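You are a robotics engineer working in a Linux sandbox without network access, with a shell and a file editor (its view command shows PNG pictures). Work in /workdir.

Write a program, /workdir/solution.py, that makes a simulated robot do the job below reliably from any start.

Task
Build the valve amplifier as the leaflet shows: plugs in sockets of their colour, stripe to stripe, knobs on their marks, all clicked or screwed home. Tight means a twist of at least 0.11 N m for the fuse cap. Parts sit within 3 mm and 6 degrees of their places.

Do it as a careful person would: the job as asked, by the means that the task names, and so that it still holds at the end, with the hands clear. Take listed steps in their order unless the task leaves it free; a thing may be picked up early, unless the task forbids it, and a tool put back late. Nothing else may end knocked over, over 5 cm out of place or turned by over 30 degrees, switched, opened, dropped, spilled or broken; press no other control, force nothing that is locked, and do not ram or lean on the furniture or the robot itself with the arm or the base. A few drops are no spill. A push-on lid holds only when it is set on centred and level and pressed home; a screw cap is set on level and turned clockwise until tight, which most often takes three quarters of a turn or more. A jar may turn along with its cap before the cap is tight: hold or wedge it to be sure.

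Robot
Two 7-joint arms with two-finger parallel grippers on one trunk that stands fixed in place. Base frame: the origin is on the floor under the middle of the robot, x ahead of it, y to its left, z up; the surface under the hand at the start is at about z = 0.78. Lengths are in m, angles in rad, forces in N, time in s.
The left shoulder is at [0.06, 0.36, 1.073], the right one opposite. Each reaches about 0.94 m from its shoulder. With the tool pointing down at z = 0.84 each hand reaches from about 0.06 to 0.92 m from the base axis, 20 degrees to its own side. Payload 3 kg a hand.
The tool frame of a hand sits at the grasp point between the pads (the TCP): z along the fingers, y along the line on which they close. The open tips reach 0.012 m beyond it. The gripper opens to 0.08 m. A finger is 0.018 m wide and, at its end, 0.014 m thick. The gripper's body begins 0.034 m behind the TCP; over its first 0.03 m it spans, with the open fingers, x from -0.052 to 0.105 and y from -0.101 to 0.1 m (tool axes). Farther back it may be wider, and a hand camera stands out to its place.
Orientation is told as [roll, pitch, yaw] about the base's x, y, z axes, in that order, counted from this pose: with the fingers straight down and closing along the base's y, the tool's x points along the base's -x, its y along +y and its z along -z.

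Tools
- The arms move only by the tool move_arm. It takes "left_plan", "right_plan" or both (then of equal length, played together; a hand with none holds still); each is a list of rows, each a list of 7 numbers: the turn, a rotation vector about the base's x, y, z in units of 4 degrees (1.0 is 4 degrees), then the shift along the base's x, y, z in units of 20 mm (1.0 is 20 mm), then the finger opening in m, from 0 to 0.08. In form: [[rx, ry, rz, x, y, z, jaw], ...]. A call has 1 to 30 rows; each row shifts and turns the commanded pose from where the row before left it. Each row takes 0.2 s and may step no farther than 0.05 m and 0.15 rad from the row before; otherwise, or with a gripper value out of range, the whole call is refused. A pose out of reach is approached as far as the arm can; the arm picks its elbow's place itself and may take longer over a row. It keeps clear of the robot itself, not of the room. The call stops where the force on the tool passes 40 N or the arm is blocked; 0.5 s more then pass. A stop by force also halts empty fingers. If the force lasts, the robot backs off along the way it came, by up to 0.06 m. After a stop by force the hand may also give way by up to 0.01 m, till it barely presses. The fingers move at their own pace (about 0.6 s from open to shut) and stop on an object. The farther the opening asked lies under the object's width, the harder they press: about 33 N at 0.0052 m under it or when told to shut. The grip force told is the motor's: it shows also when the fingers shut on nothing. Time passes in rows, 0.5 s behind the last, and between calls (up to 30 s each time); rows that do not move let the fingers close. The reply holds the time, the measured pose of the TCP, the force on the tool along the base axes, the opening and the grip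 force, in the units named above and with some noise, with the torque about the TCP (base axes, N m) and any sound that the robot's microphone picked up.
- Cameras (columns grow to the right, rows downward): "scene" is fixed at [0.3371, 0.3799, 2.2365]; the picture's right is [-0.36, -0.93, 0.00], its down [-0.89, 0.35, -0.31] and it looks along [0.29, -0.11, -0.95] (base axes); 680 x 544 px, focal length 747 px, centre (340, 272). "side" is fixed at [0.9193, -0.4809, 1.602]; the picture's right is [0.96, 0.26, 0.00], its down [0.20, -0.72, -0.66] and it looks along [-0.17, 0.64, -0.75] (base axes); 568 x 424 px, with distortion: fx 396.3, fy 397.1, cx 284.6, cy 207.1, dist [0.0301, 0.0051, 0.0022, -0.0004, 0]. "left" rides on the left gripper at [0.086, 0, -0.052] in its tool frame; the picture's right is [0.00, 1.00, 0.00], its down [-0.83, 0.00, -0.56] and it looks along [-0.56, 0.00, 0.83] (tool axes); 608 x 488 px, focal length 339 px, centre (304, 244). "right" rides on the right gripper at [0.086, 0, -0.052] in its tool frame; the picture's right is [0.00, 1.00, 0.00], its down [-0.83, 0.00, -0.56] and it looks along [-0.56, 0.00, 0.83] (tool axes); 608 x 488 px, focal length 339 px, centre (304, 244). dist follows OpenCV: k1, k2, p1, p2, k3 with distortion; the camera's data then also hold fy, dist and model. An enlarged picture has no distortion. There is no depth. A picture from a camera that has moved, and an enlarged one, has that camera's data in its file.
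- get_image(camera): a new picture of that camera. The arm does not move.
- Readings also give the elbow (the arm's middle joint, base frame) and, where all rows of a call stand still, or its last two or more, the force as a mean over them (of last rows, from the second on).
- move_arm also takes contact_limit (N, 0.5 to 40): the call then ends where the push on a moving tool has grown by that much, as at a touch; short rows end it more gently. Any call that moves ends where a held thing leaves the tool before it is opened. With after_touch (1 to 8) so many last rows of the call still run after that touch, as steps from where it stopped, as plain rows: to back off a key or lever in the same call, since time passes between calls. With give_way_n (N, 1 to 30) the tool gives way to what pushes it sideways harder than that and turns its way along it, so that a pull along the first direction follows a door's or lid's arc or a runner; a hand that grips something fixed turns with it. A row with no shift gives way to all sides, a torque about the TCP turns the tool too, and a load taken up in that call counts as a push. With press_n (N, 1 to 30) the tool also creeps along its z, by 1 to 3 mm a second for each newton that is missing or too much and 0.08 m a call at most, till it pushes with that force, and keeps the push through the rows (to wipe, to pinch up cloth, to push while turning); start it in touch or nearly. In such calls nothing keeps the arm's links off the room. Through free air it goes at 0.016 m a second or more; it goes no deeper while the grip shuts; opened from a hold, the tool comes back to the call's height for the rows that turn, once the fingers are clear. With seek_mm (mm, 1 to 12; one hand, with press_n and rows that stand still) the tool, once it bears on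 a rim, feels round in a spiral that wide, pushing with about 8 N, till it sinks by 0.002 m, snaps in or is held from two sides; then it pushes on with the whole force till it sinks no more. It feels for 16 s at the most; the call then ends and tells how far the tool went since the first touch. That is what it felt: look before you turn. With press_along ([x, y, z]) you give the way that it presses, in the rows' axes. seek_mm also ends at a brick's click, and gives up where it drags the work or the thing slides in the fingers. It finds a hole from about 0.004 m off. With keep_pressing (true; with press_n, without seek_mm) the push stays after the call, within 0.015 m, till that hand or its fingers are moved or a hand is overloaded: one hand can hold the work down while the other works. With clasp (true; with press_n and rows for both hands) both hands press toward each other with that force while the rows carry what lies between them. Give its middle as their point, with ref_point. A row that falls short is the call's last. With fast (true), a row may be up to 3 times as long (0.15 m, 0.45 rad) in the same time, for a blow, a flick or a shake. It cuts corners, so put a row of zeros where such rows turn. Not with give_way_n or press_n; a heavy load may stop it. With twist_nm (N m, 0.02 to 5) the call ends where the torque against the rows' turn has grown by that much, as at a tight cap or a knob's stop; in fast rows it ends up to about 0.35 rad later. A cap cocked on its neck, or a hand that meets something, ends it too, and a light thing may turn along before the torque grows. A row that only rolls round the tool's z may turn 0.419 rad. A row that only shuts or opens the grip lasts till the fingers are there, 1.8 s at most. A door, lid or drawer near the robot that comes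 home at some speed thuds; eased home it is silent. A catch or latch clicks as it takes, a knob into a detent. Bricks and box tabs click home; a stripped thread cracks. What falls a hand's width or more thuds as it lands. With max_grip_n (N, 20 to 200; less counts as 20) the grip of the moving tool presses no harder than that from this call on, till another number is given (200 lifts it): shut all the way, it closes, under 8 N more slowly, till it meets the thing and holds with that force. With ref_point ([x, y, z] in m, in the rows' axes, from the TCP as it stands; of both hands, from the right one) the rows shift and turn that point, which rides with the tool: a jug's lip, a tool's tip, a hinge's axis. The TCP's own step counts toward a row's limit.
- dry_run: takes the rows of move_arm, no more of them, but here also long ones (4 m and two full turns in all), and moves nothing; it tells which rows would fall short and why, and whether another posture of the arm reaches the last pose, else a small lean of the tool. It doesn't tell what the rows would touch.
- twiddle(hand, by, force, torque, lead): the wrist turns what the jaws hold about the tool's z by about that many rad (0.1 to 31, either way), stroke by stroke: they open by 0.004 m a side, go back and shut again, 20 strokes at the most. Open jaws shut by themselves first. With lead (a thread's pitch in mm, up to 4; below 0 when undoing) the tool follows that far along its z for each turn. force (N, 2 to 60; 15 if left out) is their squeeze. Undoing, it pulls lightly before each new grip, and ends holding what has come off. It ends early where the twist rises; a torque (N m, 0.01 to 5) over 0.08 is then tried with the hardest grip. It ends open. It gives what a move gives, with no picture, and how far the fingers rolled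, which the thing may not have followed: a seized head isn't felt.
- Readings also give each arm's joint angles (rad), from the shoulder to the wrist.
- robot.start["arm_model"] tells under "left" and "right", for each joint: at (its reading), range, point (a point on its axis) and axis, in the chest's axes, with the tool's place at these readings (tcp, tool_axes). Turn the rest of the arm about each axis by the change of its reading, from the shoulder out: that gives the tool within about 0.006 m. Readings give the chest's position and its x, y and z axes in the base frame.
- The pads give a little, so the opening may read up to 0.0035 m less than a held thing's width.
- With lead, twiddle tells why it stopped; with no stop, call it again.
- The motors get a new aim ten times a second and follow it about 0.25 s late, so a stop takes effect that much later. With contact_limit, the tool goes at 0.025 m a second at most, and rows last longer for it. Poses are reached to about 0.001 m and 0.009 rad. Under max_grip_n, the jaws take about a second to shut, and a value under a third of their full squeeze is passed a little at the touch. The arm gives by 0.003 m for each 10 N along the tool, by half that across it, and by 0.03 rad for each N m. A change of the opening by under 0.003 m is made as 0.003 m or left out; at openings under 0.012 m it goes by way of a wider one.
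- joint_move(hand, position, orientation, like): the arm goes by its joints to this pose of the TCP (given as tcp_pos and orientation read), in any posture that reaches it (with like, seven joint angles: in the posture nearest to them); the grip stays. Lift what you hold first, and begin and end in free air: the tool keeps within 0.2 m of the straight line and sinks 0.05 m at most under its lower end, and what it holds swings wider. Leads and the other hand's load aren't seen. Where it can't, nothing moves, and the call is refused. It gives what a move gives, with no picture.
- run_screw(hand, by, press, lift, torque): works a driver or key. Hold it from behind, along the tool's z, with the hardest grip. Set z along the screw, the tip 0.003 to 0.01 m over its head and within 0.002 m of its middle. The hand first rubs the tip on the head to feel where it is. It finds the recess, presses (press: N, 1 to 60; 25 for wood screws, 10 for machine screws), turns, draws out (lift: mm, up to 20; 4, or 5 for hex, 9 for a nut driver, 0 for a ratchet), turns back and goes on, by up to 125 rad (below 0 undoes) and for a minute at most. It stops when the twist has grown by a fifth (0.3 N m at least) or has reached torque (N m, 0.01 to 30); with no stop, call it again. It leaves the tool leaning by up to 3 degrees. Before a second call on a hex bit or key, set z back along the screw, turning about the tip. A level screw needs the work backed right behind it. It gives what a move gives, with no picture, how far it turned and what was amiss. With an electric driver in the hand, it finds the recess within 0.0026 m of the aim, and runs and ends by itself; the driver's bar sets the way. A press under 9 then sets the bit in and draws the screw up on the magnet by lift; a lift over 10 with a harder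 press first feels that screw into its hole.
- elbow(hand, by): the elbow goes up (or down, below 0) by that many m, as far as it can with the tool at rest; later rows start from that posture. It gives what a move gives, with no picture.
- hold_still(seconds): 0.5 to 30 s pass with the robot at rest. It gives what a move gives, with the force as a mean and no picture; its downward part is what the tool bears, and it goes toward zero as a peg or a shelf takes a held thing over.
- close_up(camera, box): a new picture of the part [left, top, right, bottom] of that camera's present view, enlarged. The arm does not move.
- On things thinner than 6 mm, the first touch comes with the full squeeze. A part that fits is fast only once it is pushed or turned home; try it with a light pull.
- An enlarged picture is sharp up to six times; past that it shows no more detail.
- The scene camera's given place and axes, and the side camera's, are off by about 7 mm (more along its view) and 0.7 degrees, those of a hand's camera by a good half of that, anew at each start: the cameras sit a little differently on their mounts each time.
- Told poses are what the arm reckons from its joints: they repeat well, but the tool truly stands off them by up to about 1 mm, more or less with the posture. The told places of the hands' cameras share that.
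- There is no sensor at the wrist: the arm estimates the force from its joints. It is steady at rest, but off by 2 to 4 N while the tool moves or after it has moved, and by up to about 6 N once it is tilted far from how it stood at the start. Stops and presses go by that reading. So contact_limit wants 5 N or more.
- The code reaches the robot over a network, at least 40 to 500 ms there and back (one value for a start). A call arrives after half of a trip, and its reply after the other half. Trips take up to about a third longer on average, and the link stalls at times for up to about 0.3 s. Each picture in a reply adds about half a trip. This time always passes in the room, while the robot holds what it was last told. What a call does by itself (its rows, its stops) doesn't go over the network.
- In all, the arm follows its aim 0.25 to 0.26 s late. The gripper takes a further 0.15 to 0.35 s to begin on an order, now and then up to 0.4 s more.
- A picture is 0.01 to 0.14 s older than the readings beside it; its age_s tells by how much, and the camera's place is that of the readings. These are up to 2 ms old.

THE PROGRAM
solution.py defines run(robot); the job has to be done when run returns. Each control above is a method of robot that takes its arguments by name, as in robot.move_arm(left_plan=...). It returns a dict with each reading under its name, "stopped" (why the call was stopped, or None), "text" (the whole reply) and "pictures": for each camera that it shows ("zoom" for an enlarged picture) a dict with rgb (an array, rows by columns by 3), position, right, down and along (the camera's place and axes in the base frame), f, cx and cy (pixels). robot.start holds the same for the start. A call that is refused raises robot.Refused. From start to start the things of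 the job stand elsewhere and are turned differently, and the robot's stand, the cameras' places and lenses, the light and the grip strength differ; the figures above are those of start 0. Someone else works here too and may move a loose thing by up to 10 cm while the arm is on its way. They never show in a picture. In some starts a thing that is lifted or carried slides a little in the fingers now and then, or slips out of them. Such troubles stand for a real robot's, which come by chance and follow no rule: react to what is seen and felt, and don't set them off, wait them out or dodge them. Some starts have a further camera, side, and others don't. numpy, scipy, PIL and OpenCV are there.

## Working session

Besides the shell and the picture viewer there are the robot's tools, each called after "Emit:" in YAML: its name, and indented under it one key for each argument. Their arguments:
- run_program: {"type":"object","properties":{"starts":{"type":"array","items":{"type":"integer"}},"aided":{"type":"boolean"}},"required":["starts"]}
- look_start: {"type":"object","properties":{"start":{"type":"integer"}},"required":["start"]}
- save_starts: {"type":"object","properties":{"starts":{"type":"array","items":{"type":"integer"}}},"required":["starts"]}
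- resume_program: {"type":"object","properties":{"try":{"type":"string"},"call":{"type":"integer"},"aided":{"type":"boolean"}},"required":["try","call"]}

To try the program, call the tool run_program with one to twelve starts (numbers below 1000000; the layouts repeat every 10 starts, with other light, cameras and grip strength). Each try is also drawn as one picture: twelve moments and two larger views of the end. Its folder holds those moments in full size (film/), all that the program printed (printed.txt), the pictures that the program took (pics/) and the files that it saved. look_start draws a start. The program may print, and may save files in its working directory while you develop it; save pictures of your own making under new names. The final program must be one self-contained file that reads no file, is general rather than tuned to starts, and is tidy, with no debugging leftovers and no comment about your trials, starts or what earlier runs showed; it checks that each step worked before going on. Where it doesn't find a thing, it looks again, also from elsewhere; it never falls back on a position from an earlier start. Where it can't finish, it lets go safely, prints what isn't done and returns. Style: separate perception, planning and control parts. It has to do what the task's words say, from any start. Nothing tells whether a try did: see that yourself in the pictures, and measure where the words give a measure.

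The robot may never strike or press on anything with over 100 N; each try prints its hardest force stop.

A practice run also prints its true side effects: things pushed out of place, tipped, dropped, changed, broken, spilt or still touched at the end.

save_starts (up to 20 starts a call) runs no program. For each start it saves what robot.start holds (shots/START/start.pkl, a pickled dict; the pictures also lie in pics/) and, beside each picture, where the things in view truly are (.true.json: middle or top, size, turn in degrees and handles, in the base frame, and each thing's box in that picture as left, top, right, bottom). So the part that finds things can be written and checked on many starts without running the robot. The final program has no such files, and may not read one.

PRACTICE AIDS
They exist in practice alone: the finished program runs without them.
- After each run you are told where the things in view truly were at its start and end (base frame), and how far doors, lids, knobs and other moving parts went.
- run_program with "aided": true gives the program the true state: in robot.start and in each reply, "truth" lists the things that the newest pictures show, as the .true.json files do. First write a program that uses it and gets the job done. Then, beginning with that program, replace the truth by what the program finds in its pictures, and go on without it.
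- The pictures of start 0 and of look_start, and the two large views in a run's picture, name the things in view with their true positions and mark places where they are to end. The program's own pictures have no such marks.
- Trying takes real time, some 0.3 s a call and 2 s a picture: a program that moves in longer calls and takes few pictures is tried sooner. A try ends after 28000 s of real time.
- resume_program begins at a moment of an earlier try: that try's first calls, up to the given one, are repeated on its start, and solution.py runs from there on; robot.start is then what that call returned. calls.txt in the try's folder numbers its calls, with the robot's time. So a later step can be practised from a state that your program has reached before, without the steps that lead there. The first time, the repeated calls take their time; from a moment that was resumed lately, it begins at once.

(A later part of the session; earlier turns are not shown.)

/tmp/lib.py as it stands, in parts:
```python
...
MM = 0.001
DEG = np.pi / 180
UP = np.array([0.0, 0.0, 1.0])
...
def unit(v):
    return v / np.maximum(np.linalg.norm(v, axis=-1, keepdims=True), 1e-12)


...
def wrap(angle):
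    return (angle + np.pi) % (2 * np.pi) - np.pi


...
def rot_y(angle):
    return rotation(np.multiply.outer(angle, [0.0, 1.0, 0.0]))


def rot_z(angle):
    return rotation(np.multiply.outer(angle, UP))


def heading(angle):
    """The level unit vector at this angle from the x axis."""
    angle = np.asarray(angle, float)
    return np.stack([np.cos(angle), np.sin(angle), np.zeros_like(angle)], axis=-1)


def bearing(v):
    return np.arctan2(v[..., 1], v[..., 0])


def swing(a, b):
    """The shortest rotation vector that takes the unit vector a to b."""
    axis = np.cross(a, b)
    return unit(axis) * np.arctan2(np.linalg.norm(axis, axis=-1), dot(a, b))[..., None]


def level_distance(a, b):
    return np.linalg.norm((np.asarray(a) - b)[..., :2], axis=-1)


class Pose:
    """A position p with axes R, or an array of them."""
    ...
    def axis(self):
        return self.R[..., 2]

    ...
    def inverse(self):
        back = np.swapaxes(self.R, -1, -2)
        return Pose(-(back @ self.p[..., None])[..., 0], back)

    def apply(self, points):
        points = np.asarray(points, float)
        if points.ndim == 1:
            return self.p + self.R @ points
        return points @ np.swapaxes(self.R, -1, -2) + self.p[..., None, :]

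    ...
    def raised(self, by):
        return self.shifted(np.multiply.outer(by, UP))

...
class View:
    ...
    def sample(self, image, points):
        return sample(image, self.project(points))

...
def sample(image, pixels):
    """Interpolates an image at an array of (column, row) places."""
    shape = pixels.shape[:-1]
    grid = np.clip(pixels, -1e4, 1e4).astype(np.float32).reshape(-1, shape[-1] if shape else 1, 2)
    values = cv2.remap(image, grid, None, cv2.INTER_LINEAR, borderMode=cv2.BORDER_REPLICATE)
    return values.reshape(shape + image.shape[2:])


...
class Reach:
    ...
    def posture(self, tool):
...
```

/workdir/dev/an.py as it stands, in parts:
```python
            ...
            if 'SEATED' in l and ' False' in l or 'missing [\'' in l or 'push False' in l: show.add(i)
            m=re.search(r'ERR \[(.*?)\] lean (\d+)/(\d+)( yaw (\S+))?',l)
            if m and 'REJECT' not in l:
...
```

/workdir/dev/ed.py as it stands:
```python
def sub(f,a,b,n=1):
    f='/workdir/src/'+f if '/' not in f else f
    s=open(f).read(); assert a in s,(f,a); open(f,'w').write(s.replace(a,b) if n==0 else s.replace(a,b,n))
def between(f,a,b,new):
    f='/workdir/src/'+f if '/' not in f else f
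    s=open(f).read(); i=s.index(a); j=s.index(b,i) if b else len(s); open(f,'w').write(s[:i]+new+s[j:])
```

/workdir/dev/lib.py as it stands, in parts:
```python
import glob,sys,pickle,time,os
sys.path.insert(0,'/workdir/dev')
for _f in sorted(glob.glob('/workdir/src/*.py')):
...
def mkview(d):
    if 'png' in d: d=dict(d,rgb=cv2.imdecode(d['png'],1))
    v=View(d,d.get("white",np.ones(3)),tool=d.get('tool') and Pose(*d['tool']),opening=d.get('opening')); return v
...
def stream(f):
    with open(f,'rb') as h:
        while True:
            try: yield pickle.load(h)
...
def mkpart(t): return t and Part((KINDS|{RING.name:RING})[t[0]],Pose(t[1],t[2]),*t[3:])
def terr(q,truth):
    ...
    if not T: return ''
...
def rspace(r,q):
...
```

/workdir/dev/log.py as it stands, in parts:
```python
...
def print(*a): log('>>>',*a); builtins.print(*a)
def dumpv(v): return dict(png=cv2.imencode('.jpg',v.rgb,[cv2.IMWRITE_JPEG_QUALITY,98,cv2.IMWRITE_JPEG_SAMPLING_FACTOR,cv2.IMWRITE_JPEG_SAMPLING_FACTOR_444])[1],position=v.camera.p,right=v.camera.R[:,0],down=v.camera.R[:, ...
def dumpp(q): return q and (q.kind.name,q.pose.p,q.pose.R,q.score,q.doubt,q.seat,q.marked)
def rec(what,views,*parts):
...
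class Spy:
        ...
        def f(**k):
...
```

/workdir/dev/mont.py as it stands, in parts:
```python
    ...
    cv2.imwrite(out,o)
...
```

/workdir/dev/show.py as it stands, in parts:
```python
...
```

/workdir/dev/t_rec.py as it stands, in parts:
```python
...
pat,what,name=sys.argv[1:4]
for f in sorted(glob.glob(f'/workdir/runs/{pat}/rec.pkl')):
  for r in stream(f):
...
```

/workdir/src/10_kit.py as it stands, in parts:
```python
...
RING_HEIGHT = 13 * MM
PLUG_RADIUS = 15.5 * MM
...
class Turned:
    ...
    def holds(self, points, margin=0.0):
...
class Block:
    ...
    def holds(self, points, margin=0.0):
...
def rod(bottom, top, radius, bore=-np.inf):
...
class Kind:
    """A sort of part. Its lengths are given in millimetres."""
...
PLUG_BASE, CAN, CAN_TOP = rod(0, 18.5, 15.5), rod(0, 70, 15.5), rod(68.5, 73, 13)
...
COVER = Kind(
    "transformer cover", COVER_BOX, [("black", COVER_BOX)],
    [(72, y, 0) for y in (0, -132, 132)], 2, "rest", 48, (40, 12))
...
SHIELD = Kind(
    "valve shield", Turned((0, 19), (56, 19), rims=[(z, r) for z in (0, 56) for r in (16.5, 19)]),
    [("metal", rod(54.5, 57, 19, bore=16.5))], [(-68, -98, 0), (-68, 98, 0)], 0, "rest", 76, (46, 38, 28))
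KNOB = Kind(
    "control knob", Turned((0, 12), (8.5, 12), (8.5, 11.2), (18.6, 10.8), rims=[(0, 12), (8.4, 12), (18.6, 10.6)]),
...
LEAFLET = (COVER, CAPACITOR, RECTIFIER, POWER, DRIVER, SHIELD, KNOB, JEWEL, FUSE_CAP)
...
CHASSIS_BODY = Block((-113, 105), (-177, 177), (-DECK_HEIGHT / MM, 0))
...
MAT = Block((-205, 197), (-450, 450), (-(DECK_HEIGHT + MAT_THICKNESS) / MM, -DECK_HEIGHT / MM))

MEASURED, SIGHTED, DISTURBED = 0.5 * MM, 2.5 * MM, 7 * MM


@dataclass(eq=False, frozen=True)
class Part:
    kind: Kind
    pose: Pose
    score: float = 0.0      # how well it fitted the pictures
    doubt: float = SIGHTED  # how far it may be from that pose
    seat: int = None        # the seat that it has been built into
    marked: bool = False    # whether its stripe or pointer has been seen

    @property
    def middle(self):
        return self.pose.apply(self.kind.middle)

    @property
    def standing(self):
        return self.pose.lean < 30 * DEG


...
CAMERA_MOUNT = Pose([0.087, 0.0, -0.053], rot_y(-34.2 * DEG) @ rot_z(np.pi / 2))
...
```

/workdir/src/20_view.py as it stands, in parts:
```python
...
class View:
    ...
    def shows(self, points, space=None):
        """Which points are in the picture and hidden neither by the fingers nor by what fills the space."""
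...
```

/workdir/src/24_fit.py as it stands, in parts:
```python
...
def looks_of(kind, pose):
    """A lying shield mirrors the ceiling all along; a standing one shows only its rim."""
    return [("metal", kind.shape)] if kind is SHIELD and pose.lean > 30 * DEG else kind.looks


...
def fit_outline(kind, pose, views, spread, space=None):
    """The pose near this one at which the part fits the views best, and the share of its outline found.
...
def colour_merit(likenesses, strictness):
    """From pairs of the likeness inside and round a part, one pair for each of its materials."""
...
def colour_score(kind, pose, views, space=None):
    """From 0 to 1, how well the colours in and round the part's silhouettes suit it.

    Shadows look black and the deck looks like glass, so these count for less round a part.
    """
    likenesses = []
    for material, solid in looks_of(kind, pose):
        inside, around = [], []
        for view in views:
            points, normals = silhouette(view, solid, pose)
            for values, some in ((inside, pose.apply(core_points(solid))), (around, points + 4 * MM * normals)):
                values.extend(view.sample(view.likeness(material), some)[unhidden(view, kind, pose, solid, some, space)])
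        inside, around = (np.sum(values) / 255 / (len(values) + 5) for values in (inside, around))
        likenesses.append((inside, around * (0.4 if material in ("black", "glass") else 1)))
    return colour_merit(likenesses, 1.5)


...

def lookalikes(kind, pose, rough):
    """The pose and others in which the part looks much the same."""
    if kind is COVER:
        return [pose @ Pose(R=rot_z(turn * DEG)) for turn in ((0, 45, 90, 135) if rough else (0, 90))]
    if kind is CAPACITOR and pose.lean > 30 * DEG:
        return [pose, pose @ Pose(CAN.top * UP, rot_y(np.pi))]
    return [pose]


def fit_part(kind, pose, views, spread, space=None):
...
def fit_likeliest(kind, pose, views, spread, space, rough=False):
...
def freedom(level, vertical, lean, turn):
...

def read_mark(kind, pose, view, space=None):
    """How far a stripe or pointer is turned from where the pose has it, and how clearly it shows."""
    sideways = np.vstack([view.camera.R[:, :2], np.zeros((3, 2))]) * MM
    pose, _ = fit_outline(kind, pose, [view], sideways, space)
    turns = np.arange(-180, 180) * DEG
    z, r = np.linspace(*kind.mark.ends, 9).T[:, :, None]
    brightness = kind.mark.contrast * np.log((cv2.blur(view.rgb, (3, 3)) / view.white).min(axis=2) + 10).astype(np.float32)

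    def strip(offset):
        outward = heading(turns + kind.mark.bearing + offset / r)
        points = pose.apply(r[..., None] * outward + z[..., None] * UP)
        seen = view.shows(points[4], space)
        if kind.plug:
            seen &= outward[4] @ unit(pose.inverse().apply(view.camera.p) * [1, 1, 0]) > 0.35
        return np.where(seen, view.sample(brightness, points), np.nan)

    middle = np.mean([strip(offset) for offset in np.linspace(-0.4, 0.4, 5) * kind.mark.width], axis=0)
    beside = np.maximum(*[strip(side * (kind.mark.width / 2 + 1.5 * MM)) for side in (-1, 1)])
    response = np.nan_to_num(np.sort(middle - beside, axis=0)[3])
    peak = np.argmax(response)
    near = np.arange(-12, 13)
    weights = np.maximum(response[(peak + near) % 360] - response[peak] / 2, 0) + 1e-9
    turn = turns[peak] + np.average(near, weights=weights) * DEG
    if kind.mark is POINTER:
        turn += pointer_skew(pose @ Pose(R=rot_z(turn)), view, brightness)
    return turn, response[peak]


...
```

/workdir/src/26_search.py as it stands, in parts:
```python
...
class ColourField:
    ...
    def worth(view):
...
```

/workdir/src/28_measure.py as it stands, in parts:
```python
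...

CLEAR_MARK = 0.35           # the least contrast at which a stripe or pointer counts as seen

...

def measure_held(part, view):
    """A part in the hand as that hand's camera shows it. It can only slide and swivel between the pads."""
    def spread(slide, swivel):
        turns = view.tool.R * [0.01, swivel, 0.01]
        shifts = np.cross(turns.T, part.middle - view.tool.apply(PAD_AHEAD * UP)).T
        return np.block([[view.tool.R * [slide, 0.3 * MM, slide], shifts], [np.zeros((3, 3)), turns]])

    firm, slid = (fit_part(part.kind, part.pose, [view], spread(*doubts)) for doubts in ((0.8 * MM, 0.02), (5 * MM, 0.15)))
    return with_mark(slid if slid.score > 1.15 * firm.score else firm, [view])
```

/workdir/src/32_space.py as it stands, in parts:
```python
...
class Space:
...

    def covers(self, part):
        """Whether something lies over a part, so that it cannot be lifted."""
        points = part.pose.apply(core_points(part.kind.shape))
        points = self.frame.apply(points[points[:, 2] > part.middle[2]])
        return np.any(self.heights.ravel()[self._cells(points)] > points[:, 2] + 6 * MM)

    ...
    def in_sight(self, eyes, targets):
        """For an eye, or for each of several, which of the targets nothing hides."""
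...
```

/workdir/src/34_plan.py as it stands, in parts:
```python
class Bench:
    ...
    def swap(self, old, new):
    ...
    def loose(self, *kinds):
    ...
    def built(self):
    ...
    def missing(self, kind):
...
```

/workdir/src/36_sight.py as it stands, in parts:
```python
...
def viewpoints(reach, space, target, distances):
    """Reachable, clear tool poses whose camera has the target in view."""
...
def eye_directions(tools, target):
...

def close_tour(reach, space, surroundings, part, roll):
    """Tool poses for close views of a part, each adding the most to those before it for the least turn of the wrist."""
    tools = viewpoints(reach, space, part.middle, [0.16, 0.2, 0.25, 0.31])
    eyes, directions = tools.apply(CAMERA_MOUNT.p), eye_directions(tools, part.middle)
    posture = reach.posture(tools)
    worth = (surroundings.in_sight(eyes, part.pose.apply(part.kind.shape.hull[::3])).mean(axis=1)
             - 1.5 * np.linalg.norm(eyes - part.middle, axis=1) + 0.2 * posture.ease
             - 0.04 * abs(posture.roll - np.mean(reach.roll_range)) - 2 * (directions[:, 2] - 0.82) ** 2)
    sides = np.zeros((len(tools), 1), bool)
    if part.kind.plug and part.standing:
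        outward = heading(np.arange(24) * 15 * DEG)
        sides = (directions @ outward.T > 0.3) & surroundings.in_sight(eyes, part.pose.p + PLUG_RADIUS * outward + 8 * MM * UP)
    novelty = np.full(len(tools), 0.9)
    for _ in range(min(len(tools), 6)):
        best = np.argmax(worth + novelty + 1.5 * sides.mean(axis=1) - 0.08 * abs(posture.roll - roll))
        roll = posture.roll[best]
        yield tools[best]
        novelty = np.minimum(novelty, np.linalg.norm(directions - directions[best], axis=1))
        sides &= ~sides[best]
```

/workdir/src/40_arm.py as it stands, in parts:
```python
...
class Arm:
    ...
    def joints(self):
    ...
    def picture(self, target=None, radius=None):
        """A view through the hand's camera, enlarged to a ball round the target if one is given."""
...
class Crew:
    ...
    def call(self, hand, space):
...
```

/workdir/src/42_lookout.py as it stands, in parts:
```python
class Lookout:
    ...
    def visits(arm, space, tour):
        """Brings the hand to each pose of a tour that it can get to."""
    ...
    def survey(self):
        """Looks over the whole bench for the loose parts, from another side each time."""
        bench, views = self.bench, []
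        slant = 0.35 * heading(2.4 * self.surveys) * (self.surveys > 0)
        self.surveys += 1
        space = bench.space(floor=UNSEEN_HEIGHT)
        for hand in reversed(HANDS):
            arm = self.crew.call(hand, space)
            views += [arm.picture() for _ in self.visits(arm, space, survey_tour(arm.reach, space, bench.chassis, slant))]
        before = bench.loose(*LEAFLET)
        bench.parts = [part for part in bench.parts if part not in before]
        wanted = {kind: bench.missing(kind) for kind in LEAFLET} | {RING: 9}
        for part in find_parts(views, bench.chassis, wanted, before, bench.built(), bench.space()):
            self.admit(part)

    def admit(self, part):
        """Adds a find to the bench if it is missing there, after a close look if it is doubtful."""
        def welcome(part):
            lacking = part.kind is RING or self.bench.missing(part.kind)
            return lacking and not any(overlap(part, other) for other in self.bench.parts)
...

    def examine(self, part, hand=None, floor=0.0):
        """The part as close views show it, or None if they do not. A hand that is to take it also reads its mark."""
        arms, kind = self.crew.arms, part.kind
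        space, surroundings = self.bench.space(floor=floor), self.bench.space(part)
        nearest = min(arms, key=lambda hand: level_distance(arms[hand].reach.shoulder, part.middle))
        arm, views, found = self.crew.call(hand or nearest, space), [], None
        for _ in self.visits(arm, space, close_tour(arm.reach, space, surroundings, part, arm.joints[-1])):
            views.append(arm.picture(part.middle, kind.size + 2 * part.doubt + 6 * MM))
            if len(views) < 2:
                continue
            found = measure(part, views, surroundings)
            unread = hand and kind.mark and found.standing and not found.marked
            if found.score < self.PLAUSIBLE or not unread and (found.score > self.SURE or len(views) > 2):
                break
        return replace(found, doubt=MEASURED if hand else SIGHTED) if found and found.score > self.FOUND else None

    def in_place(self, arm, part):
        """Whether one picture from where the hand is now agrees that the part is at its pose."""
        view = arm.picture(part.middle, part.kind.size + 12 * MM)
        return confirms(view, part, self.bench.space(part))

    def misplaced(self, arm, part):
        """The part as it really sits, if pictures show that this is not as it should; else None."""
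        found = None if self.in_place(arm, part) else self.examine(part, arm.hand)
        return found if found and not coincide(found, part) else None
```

View /tmp/m.png

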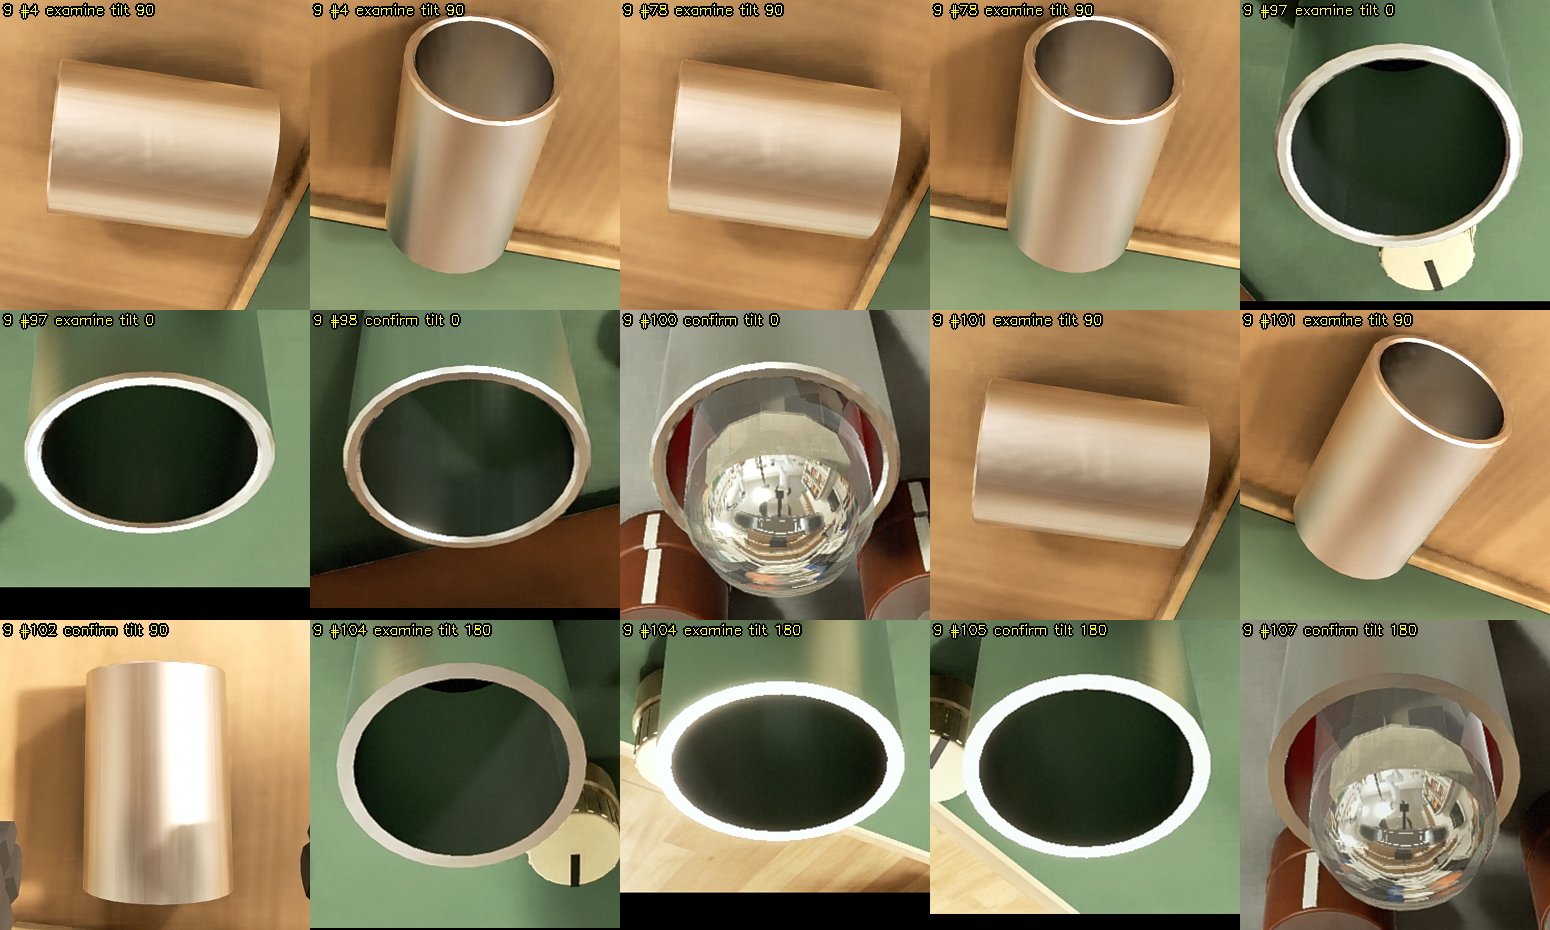

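```bash
cd /workdir/dev && cat > /tmp/e.py <<'E'
import sys; sys.path.insert(0,'/workdir/dev')
from ed import *
sub('24_fit.py','''def read_mark(kind, pose, view, space=None):
    """How far a stripe or pointer is turned from where the pose has it, and how clearly it shows."""
    sideways = np.vstack([view.camera.R[:, :2], np.zeros((3, 2))]) * MM
    pose, _ = fit_outline(kind, pose, [view], sideways, space)
''','''def registered(kind, pose, view, space):
    """The pose, shifted across the line of sight to where this one view has the part."""
    return fit_outline(kind, pose, [view], np.vstack([view.camera.R[:, :2], np.zeros((3, 2))]) * MM, space)[0]


def rim_relief(pose, view, space):
    """How much the tone varies across the rim that a shield has at its top. Its true top is ridged, its foot flat."""
    pose = registered(SHIELD, pose, view, space)
    radii, outward = np.arange(16.5, 19.1, 0.125) * MM, heading(np.arange(0, 360, 6) * DEG)
    points = pose.apply(outward[:, None] * radii[:, None] + SHIELD.shape.top * UP)
    tones = view.sample(view.tones[..., 0], points[view.shows(points[:, len(radii) // 2], space)])
    ranges = np.ptp(np.lib.stride_tricks.sliding_window_view(tones, 10, axis=1), axis=2).min(axis=1)
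    return np.median(ranges) if len(ranges) > 20 else None


def read_mark(kind, pose, view, space=None):
    """How far a stripe or pointer is turned from where the pose has it, and how clearly it shows."""
    pose = registered(kind, pose, view, space)
''')
E
python /tmp/e.py; cat > t_sh.py <<'E'
from lib import *
for fn in sorted(glob.glob('/workdir/runs/%s/rec.pkl'%sys.argv[1])):
  for r in stream(fn):
    if r['what'] in('survey','held') or not r['parts'][1]: continue
    q=mkpart(r['parts'][1])
    if q.kind is not SHIELD: continue
    T=[t for t in r['truth'] or [] if t['name']==q.kind.name and np.linalg.norm(q.middle-t['centre'])<.012]
    if not T and q.score<.33: continue
    sp=rspace(r,q); o=[]
    for d in r['views']:
        v=mkview(d); f=q.pose.axis@unit(v.camera.p-q.middle); p=q.pose if f>0 else q.pose@Pose(.056*UP,rot_y(np.pi))
        o.append('%.3f(f%.2f)'%(rim_relief(p,v,sp) or -1,f))
    print(fn[-9],r['n'],r['what'][:4],T and T[0]['tilt'],*o,end=' | ')
E
python t_sh.py '018*'
```

```text
0 115 exam 0 0.085(f0.88) 0.095(f0.74) | 0 116 conf 0 0.060(f0.81) | 0 118 conf 0 0.112(f0.86) | 0 119 exam 0 0.264(f0.86) 0.134(f0.73) 0.169(f0.86) | 0 120 conf 0 0.145(f0.79) | 0 122 exam 0 0.105(f0.88) 0.055(f0.73) | 0 123 conf 0 0.099(f0.81) | 0 125 conf 0 0.117(f0.86) | 6 103 exam 0 0.201(f0.85) 0.254(f0.95) | 6 104 conf 0 0.129(f0.78) | 6 106 conf 0 0.194(f0.83) | 6 107 exam 0 0.177(f0.85) 0.131(f0.69) 0.164(f0.85) | 6 108 conf 0 0.237(f0.88) | 6 110 conf 0 0.122(f0.91) | 9 4 exam 90 0.032(f-0.12) 0.129(f-0.69) | 9 78 exam 90 0.025(f-0.12) 0.119(f-0.69) | 9 97 exam 0 0.082(f0.87) 0.094(f0.73) | 9 98 conf 0 0.247(f0.81) | 9 100 conf 0 0.145(f0.85) | 9 101 exam 90 0.033(f-0.11) 0.070(f-0.62) | 9 102 conf 90 0.022(f-0.02) | 9 104 exam 180 0.012(f0.87) 0.002(f0.73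) | 9 105 conf 180 0.003(f0.81) | 9 107 conf 180 0.018(f0.85) | 
```

```bash
cd /workdir/dev && cat > /tmp/e.py <<'E'
import sys; sys.path.insert(0,'/workdir/dev')
from ed import *
between('24_fit.py','def rim_relief(','def read_mark(','''def rim_relief(pose, view, space):
    """How much the tone varies across the rim at a shield's top. Its true top is ridged, its foot is flat."""
    radii, outward = np.arange(16.5, 19.1, 0.125) * MM, heading(np.arange(360) * DEG)
    points = registered(SHIELD, pose, view, space).apply(outward[:, None] * radii[:, None] + SHIELD.shape.top * UP)
    tones = ndimage.uniform_filter1d(view.sample(view.tones[..., 0], points), 9, axis=0, mode="wrap")
    ranges = np.ptp(np.lib.stride_tricks.sliding_window_view(tones, 10, axis=1), axis=2).min(axis=1)
    return np.median([0, *ranges[view.shows(points[:, len(radii) // 2], space)]])


''')
sub('24_fit.py','''    """A lying shield mirrors the ceiling all along; a standing one shows only its rim."""
    return [("metal", kind.shape)] if kind is SHIELD and pose.lean > 30 * DEG else kind.looks
''','''    """A lying shield mirrors the ceiling all along; one that stands shows only its upper rim."""
    if kind is SHIELD and pose.lean > 30 * DEG:
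        return [("metal", SHIELD_FOOT if pose.lean > 150 * DEG else kind.shape)]
    return kind.looks
''')
sub('24_fit.py','pose @ Pose(CAN.top * UP, rot_y(np.pi))','end_for_end(pose, CAN)')
sub('24_fit.py','def lookalikes(','''def end_for_end(pose, solid):
    return pose @ Pose((solid.bottom + solid.top) * UP, rot_y(np.pi))


def lookalikes(''')
sub('10_kit.py','KNOB = Kind(','SHIELD_FOOT = rod(-1, 1.5, 19, bore=16.5)\nKNOB = Kind(')
sub('10_kit.py','''    marked: bool = False    # whether its stripe or pointer has been seen
''','''    mark_seen: float = 0.0  # from 0 to 1, how well the stripe, pointer or rim that tells its way round has been seen

    @property
    def marked(self):
        return self.mark_seen > LEGIBLE
''')
sub('10_kit.py','MEASURED, SIGHTED, DISTURBED = 0.5 * MM, 2.5 * MM, 7 * MM\n','MEASURED, SIGHTED, DISTURBED = 0.5 * MM, 2.5 * MM, 7 * MM\nGLIMPSED, LEGIBLE, PLAIN = 0.3, 0.74, 0.88\n')
between('28_measure.py','CLEAR_MARK =','def measure_held(','''def squareness(part, eyes):
    """Up to 1, how squarely each eye faces a part's stripe, or else one of its ends."""
    toward = part.pose.inverse().apply(eyes) - part.kind.middle
    return -unit(toward * [1, 1, 0])[..., 0] if part.kind.plug else np.minimum(2 * abs(unit(toward)[..., 2]), 1)


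def with_mark(part, views, space=None):
    """The part, turned so that its stripe or pointer is where the clearest view shows it."""
    best, most = part, 0
    for view in views:
        turn, contrast = read_mark(part.kind, part.pose, view, space)
        turned = replace(part, pose=part.pose @ Pose(R=rot_z(turn)))
        seen = squareness(turned, view.camera.p) if contrast > 0.6 else GLIMPSED
        if contrast > 0.3 and seen * min(contrast, 1) > most:
            best, most = replace(turned, mark_seen=seen), seen * min(contrast, 1)
    return best


def rechecked(part, view, space=None):
    """A part whose mark is known, with that mark read again if the view faces it."""
    legible = part.kind.mark and part.marked and squareness(part, view.camera.p) > LEGIBLE
    again = with_mark(replace(part, mark_seen=0), [view] if legible else [], space)
    return again if again.marked else part


def right_way_up(shield, views, space):
    """The shield, turned end for end if the views show its ridged rim where its foot should be."""
    poses = [shield.pose, end_for_end(shield.pose, SHIELD.shape)]
    for pose, other in (poses, poses[::-1]):
        facing = [view for view in views if unit(view.camera.p - shield.middle) @ pose.axis > 0.4]
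        if facing:
            ridged = max(rim_relief(pose, view, space) for view in facing) > 0.032
            return replace(shield, pose=pose if ridged else other, mark_seen=1)
    return shield


def settled(part, views, space):
    """A part that stands nearly upright, set flat on what is under it if the views allow that."""
    kind = part.kind
    upright = part.pose.turned(swing(part.pose.axis, UP), part.middle)
    drop = upright.p[2] - space.support(kind, upright.p)
    options = [(upright.raised(-drop), 0, 0.88)] * bool(abs(drop) < 7 * MM) + [(upright, 1 * MM, 0.96)]
    for pose, vertical, share in options:
        flat = fit_part(kind, pose, views, freedom(1 * MM, vertical, 0, 0.03), space)
        if flat.score > share * part.score:
            return flat
    return part


def measure(part, views, space):
    """The part as several close views show it."""
    kind, doubt = part.kind, max(part.doubt, SIGHTED)
    spread = freedom(doubt, 2 * MM, 0.04 if part.standing and doubt == SIGHTED else 15 * doubt, 25 * doubt)
    found = fit_likeliest(kind, part.pose, views, spread, space, rough=doubt > SIGHTED)
    found = settled(found, views, space) if found.pose.lean < 5 * DEG else found
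    if kind is SHIELD:
        return right_way_up(found, views, space)
    if kind.plug and found.standing:
        seen_side = np.sum([unit(found.pose.inverse().apply(view.camera.p)) for view in views], axis=0)
        found = replace(found, pose=found.pose @ Pose(R=rot_z(bearing(seen_side))))    # a stripe not seen is at the back
    return with_mark(found, views, space) if kind.mark and found.standing else found


def coincide(found, part):
    """Whether a part was found at its pose, well within what the task allows."""
    offset, symmetry = part.pose.inverse() @ found.pose, part.kind.symmetry
    turn_known = part.standing and (found.marked or not part.kind.mark)
    askew = abs(wrap(symmetry * offset.yaw)) / max(symmetry, 1) if turn_known else 0
    return np.linalg.norm(found.middle - part.middle) < 2.8 * MM and max(offset.lean, askew) < 4.5 * DEG


def confirms(view, part, space):
    """Whether a view agrees that a part is at its pose, or at least shows too little of that place to deny it."""
    edges, _ = part.kind.shape.outline(part.pose.inverse().apply(view.camera.p), 3 * MM)
    if view.shows(part.pose.apply(edges), space).mean() < 0.3:
        return True
    pose, outline = fit_outline(part.kind, part.pose, [view], freedom(1 * MM, 0.3 * MM, 0.005, 0.02), space)
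    colour = max(colour_score(part.kind, pose, [view], space), 0.15)    # a glossy face may mirror a light
    return np.sqrt(outline * colour) > 0.25 and coincide(rechecked(replace(part, pose=pose), view, space), part)


''')
sub('28_measure.py','''    return with_mark(slid if slid.score > 1.15 * firm.score else firm, [view])''','''    found = slid if slid.score > 1.15 * firm.score else firm
    return rechecked(replace(found, mark_seen=part.mark_seen), view)''')
sub('24_fit.py','''        inside, around = (np.sum(values) / 255 / (len(values) + 5) for values in (inside, around))
        likenesses.append((inside, around * (0.4 if material in ("black", "glass") else 1)))
    return colour_merit(likenesses, 1.5)
''','''        if len(inside) > 8:
            inside, around = (np.sum(values) / 255 / (len(values) + 5) for values in (inside, around))
            likenesses.append((inside, around * (0.4 if material in ("black", "glass") else 1)))
        elif len(views) > 1:
            return 0.0
    return colour_merit(likenesses, 1.5) if likenesses else 0.0
''')
sub('32_space.py','''    def covers(self, part):''','''    def support(self, kind, place):
        """The height at which this kind of part would stand at a place: on its seat, or over the deck, mat or table."""
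        local = self.frame.apply(place)
        tops = [solid.top for solid in (CHASSIS_BODY, MAT) if solid.holds(np.append(local[:2], solid.top - MM))]
        seats = [seat[2] for seat in kind.seats if level_distance(seat, local) < 4 * MM]
        return max(seats, default=max(tops, default=MAT.bottom) + RING_HEIGHT * kind.plug) - self.frame.p[2]

    def covers(self, part):''')
between('36_sight.py','def close_tour(',None,'''class CloseTour:
    """Chooses tool poses for close views of a part, each adding the most to those before it."""

    def __init__(self, reach, space, surroundings, part):
        self.tools = viewpoints(reach, space, part.middle, [0.16, 0.2, 0.25, 0.31])
        self.eyes, self.directions = self.tools.apply(CAMERA_MOUNT.p), eye_directions(self.tools, part.middle)
        self.posture = reach.posture(self.tools)
        self.worth = (surroundings.in_sight(self.eyes, part.pose.apply(part.kind.shape.hull[::3])).mean(axis=1)
                      - 1.5 * np.linalg.norm(self.eyes - part.middle, axis=1) - 2 * (self.directions[:, 2] - 0.82) ** 2
                      + 0.2 * self.posture.ease - 0.04 * abs(self.posture.roll - np.mean(reach.roll_range)))
        self.novelty = np.full(len(self.tools), 0.9)
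        # How squarely each eye sees each side of a standing plug's base, and how squarely that has been seen.
        self.sides = heading(np.arange(24) * 15 * DEG)
        bare = surroundings.in_sight(self.eyes, part.pose.p + PLUG_RADIUS * self.sides + 8 * MM * UP)
        self.sight = unit(self.directions * [1, 1, 0]) @ self.sides.T * bare * (part.kind.plug and part.standing)
        self.seen = np.zeros(len(self.sides))

    def next_pose(self, part, roll):
        """Where to look from next, given what is known of the part by now and how the wrist is turned."""
        gains = self.novelty + 1.5 * np.mean((self.sight > 0.5) & (self.seen <= 0.5), axis=1)
        if part.kind.plug and part.mark_seen:
            stripe = np.argmin(self.sides @ part.pose.R[:, 0])
            gains += 4 * np.maximum(self.sight[:, stripe] - self.seen[stripe], 0)
        elif part.kind is SHIELD and not part.marked:
            gains += squareness(part, self.eyes)
        best = np.argmax(self.worth + gains - 0.08 * abs(self.posture.roll - roll))
        self.worth[best] -= 1
        self.novelty = np.minimum(self.novelty, np.linalg.norm(self.directions - self.directions[best], axis=1))
        self.seen = np.maximum(self.seen, self.sight[best])
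        return self.tools[best]


''')
between('42_lookout.py','    def examine(',None,'''    def examine(self, part, hand=None, floor=0.0):
        """The part as close views show it, or None if they do not. A hand that is to take it also sees its way round."""
        arms, kind = self.crew.arms, part.kind
        space, surroundings = self.bench.space(floor=floor), self.bench.space(part)
        nearest = min(arms, key=lambda hand: level_distance(arms[hand].reach.shoulder, part.middle))
        arm, views, found = self.crew.call(hand or nearest, space), [], replace(part, score=0)
        tour = CloseTour(arm.reach, space, surroundings, part)
        for _ in self.visits(arm, space, (tour.next_pose(found, arm.joints[-1]) for _ in tour.tools[:6])):
            views.append(arm.picture(part.middle, kind.size + 2 * part.doubt + 9 * MM))
            if len(views) < 2:
                continue
            found = measure(part, views, surroundings)
            if found.score < self.SURE:
                wider = measure(replace(part, doubt=SIGHTED if part.doubt > SIGHTED else DISTURBED), views, surroundings)
                found = wider if wider.score > 1.1 * found.score else found
            unread = hand and (kind is SHIELD or kind.mark and found.standing) and found.mark_seen < PLAIN
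            if found.score < self.PLAUSIBLE or not unread and (found.score > self.SURE or len(views) > 2):
                break
        return replace(found, doubt=MEASURED if hand else SIGHTED) if found.score > self.FOUND else None

    def verify(self, arm, part):
        """The part itself if pictures show it at its pose; else what they show of it near by, or None."""
        if confirms(arm.picture(part.middle, part.kind.size + 12 * MM), part, self.bench.space(part)):
            return part
        found = self.examine(part, arm.hand)
        return part if found and coincide(found, part) else found


''')
sub('42_lookout.py','''        before = bench.loose(*LEAFLET)
        bench.parts = [part for part in bench.parts if part not in before]
''','''        before, unseen = bench.loose(*LEAFLET), [part for part in bench.built() if part.doubt > MEASURED]
        bench.parts = [part for part in bench.parts if part not in before + unseen]
''')
sub('42_lookout.py','''            self.admit(part)

    def admit''','''            self.admit(part)
        for part in unseen:     # what could not be made out on its seat must be there if it is nowhere else
            if bench.missing(part.kind):
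                bench.swap(None, replace(part, doubt=MEASURED))

    def admit''')
E
python /tmp/e.py; sed -i 's/q.seat,q.marked)/q.seat,q.mark_seen)/' log.py; cat > t_all.py <<'E'
from lib import *
import re
pat,what=sys.argv[1:3]; name=sys.argv[3] if len(sys.argv)>3 else ''
E=[]
for f in sorted(glob.glob(f'/workdir/runs/{pat}/rec.pkl')):
  for r in stream(f):
    if r['what']==what and name in r['parts'][0][0] and r['views']:
        q=mkpart(r['parts'][0]); old=mkpart(r['parts'][1]); vs=[mkview(d) for d in r['views']]; tag=f.split('/')[-2][9:]+'#%d'%r['n']
        if what=='confirm':
            if not confirms(vs[0],q,rspace(r,q)): print(tag,q.kind.name,terr(q,r['truth']))
            continue
        if what=='examine':
            sp=rspace(r,q); o=measure(q,vs,sp)
            if o.score<.45:
                w=measure(replace(q,doubt=SIGHTED if q.doubt>SIGHTED else DISTURBED),vs,sp)
                if w.score>1.1*o.score: print(tag,'wider %.2f>%.2f'%(o.score,w.score),terr(w,r['truth'])); o=w
        else: o=measure_held(replace(q,mark_seen=old.mark_seen),vs[0])
        t=terr(o,r['truth']); m=re.search(r'ERR \[(.*?)\] lean (\d+)/(\d+)( yaw (\S+))?',t)
        if m:
            e=[float(x) for x in m[1].split()]+[int(m[2])-int(m[3]),float(m[5] or 0)*(o.marked or o.kind is COVER)]; E.append(e)
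            if max(map(abs,e))>2.4: print(tag,q.kind.name[:9],'s%.2f/%.2f m%.2f'%(o.score,old.score,o.mark_seen),t)
if E: E=np.array(E); print(len(E),np.median(E,0),np.median(abs(E-np.median(E,0)),0))
E
(python t_all.py '018*' examine > /tmp/a.txt &  python t_all.py '018*' confirm > /tmp/b.txt; python t_all.py '018*' held >> /tmp/b.txt; wait); cat /tmp/a.txt /tmp/b.txt
```

```text
0#30 capacitor s0.65/0.64 m0.00 ERR [-7.4  8.6 -0.1] lean 90/90
6#44 power val s0.63/0.61 m0.00 ERR [0.2 2.6 0.5] lean 90/91
6#47 power val s0.57/0.59 m0.00 ERR [-0.7  2.5 -0.3] lean 91/91
6#48 power val s0.60/0.59 m0.00 ERR [-0.5  3.1 -0.2] lean 91/91
6#57 wider 0.23>0.50 ERR [0.1 1.  0.8] lean 0/0 yaw 0.1
6#60 power val s0.56/0.59 m0.00 ERR [0.3 2.9 0.6] lean 91/91
6#71 power val s0.56/0.58 m0.00 ERR [ 0.3  2.6 -0.2] lean 90/91
146 [-0.2  0.   0.1  0.   0. ] [0.4 0.7 0.7 0.  0. ]
0#8 transformer cover 
0#140 control knob ERR [-0.5 -0.5 -0.3] lean 0/0 yaw -5.9
6#122 control knob 
9#116 control knob 
9#132 control knob ERR [ 0.1 -0.8  0.8] lean 0/0 yaw -5.0
0#19 transform s0.61/0.52 m0.00 ERR [-3.9  3.2  4.4] lean 0/6 yaw -0.9
0#79 power val s0.41/0.24 m1.00 ERR [ 0.8 -1.8 -0.1] lean 1/2 yaw 100.9
0#87 power val s0.59/0.48 m0.00 ERR [ 1.4  1.9 -3.3] lean 89/89
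0#117 valve shi s0.29/0.30 m0.00 ERR [-2.7  0.6  0.2] lean 1/1
6#56 power val s0.49/0.44 m0.00 ERR [ 0.2  0.6 -0.3] lean 9/6 yaw 104.9
6#64 power val s0.40/0.04 m1.00 ERR [0.2 1.7 0.3] lean 0/0 yaw 127.5
6#67 power val s0.38/0.32 m1.00 ERR [0.5 0.5 0.6] lean 0/0 yaw -2.8
6#86 power val s0.48/0.46 m1.00 ERR [0.2 1.6 1.1] lean 0/0 yaw 4.8
6#87 power val s0.48/0.46 m1.00 ERR [-0.4  1.2  0.6] lean 0/0 yaw -6.8
9#40 rectifier s0.43/0.04 m0.00 ERR [-0.3 -2.7 -0.4] lean 3/0 yaw 145.8
9#51 power val s0.42/0.42 m0.00 ERR [ 0.4 -0.5  2.8] lean 1/0 yaw 4.1
9#103 valve shi s0.14/0.14 m0.00 ERR [ 0.4 -0.4  0.4] lean 0/179
9#106 valve shi s0.13/0.13 m0.00 ERR [-0.7 -0.5  1.5] lean 1/180
105 [-0.1 -0.1 -0.1  0.   0. ] [0.4 0.6 0.8 0.  0. ]
```

```bash
cd /workdir/dev && grep -E "#(2[6-9]|3[0-4]) " ../runs/018_start0/log.txt | sed 's/  */ /g' | cut -c1-170; C=4 python show.py 018_start0 29 30 31 32
```

```text
 439 407 c202 held #26 s0.67/0.67 d [ 0.3 0.3 -0.5] [ 0.1 -0.4 0. ] ERR [ 0.5 -0.6 -1.1] lean 0/1 yaw 101.0 prior ERR [ 0.4 -0.8 -0.5] lean 0/1 yaw 101.0
 456 423 c212 examine #27 2 OK from s0.00 capacitor can [0.676 0.433 0.829] s0.56 M ERR [ 0. -0.6 -2. ] lean 0/0 yaw -0.1
 458 425 c214 confirm #28 True d0.8/0.0 s0.60 capacitor can ERR [ 0. -0.6 -2. ] lean 0/0 yaw -0.1
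 515 477 c255 search #29 16 66 8s
 528 492 c259 examine #30 2 OK from s0.57 capacitor can [0.655 0.402 0.803] s0.64 ERR [-0.2 -0.2 -1.1] lean 90/90
 537 503 c262 confirm #31 True d0.1/-0.0 s0.64 capacitor can ERR [-0.2 -0.2 -1.1] lean 90/90
 552 516 c268 held #32 s0.71/0.71 d [-0.4 -1. -0.3] [-0.2 0.5 -0. ] ERR [ 0.7 -1.4 -0.7] lean 1/1 yaw 107.2 prior ERR [ 0.9 -0.4 -0.4] lean 0/1 yaw 107.2
 568 532 c278 examine #33 2 OK from s0.00 capacitor can [0.599 0.434 0.829] s0.65 M ERR [-0. -0.5 -2.1] lean 0/0 yaw 126.3
 572 537 c280 confirm #34 False d0.6/-125.3 s0.59 M capacitor can ERR [-0. -0.5 -2.1] lean 0/0 yaw 126.3
```

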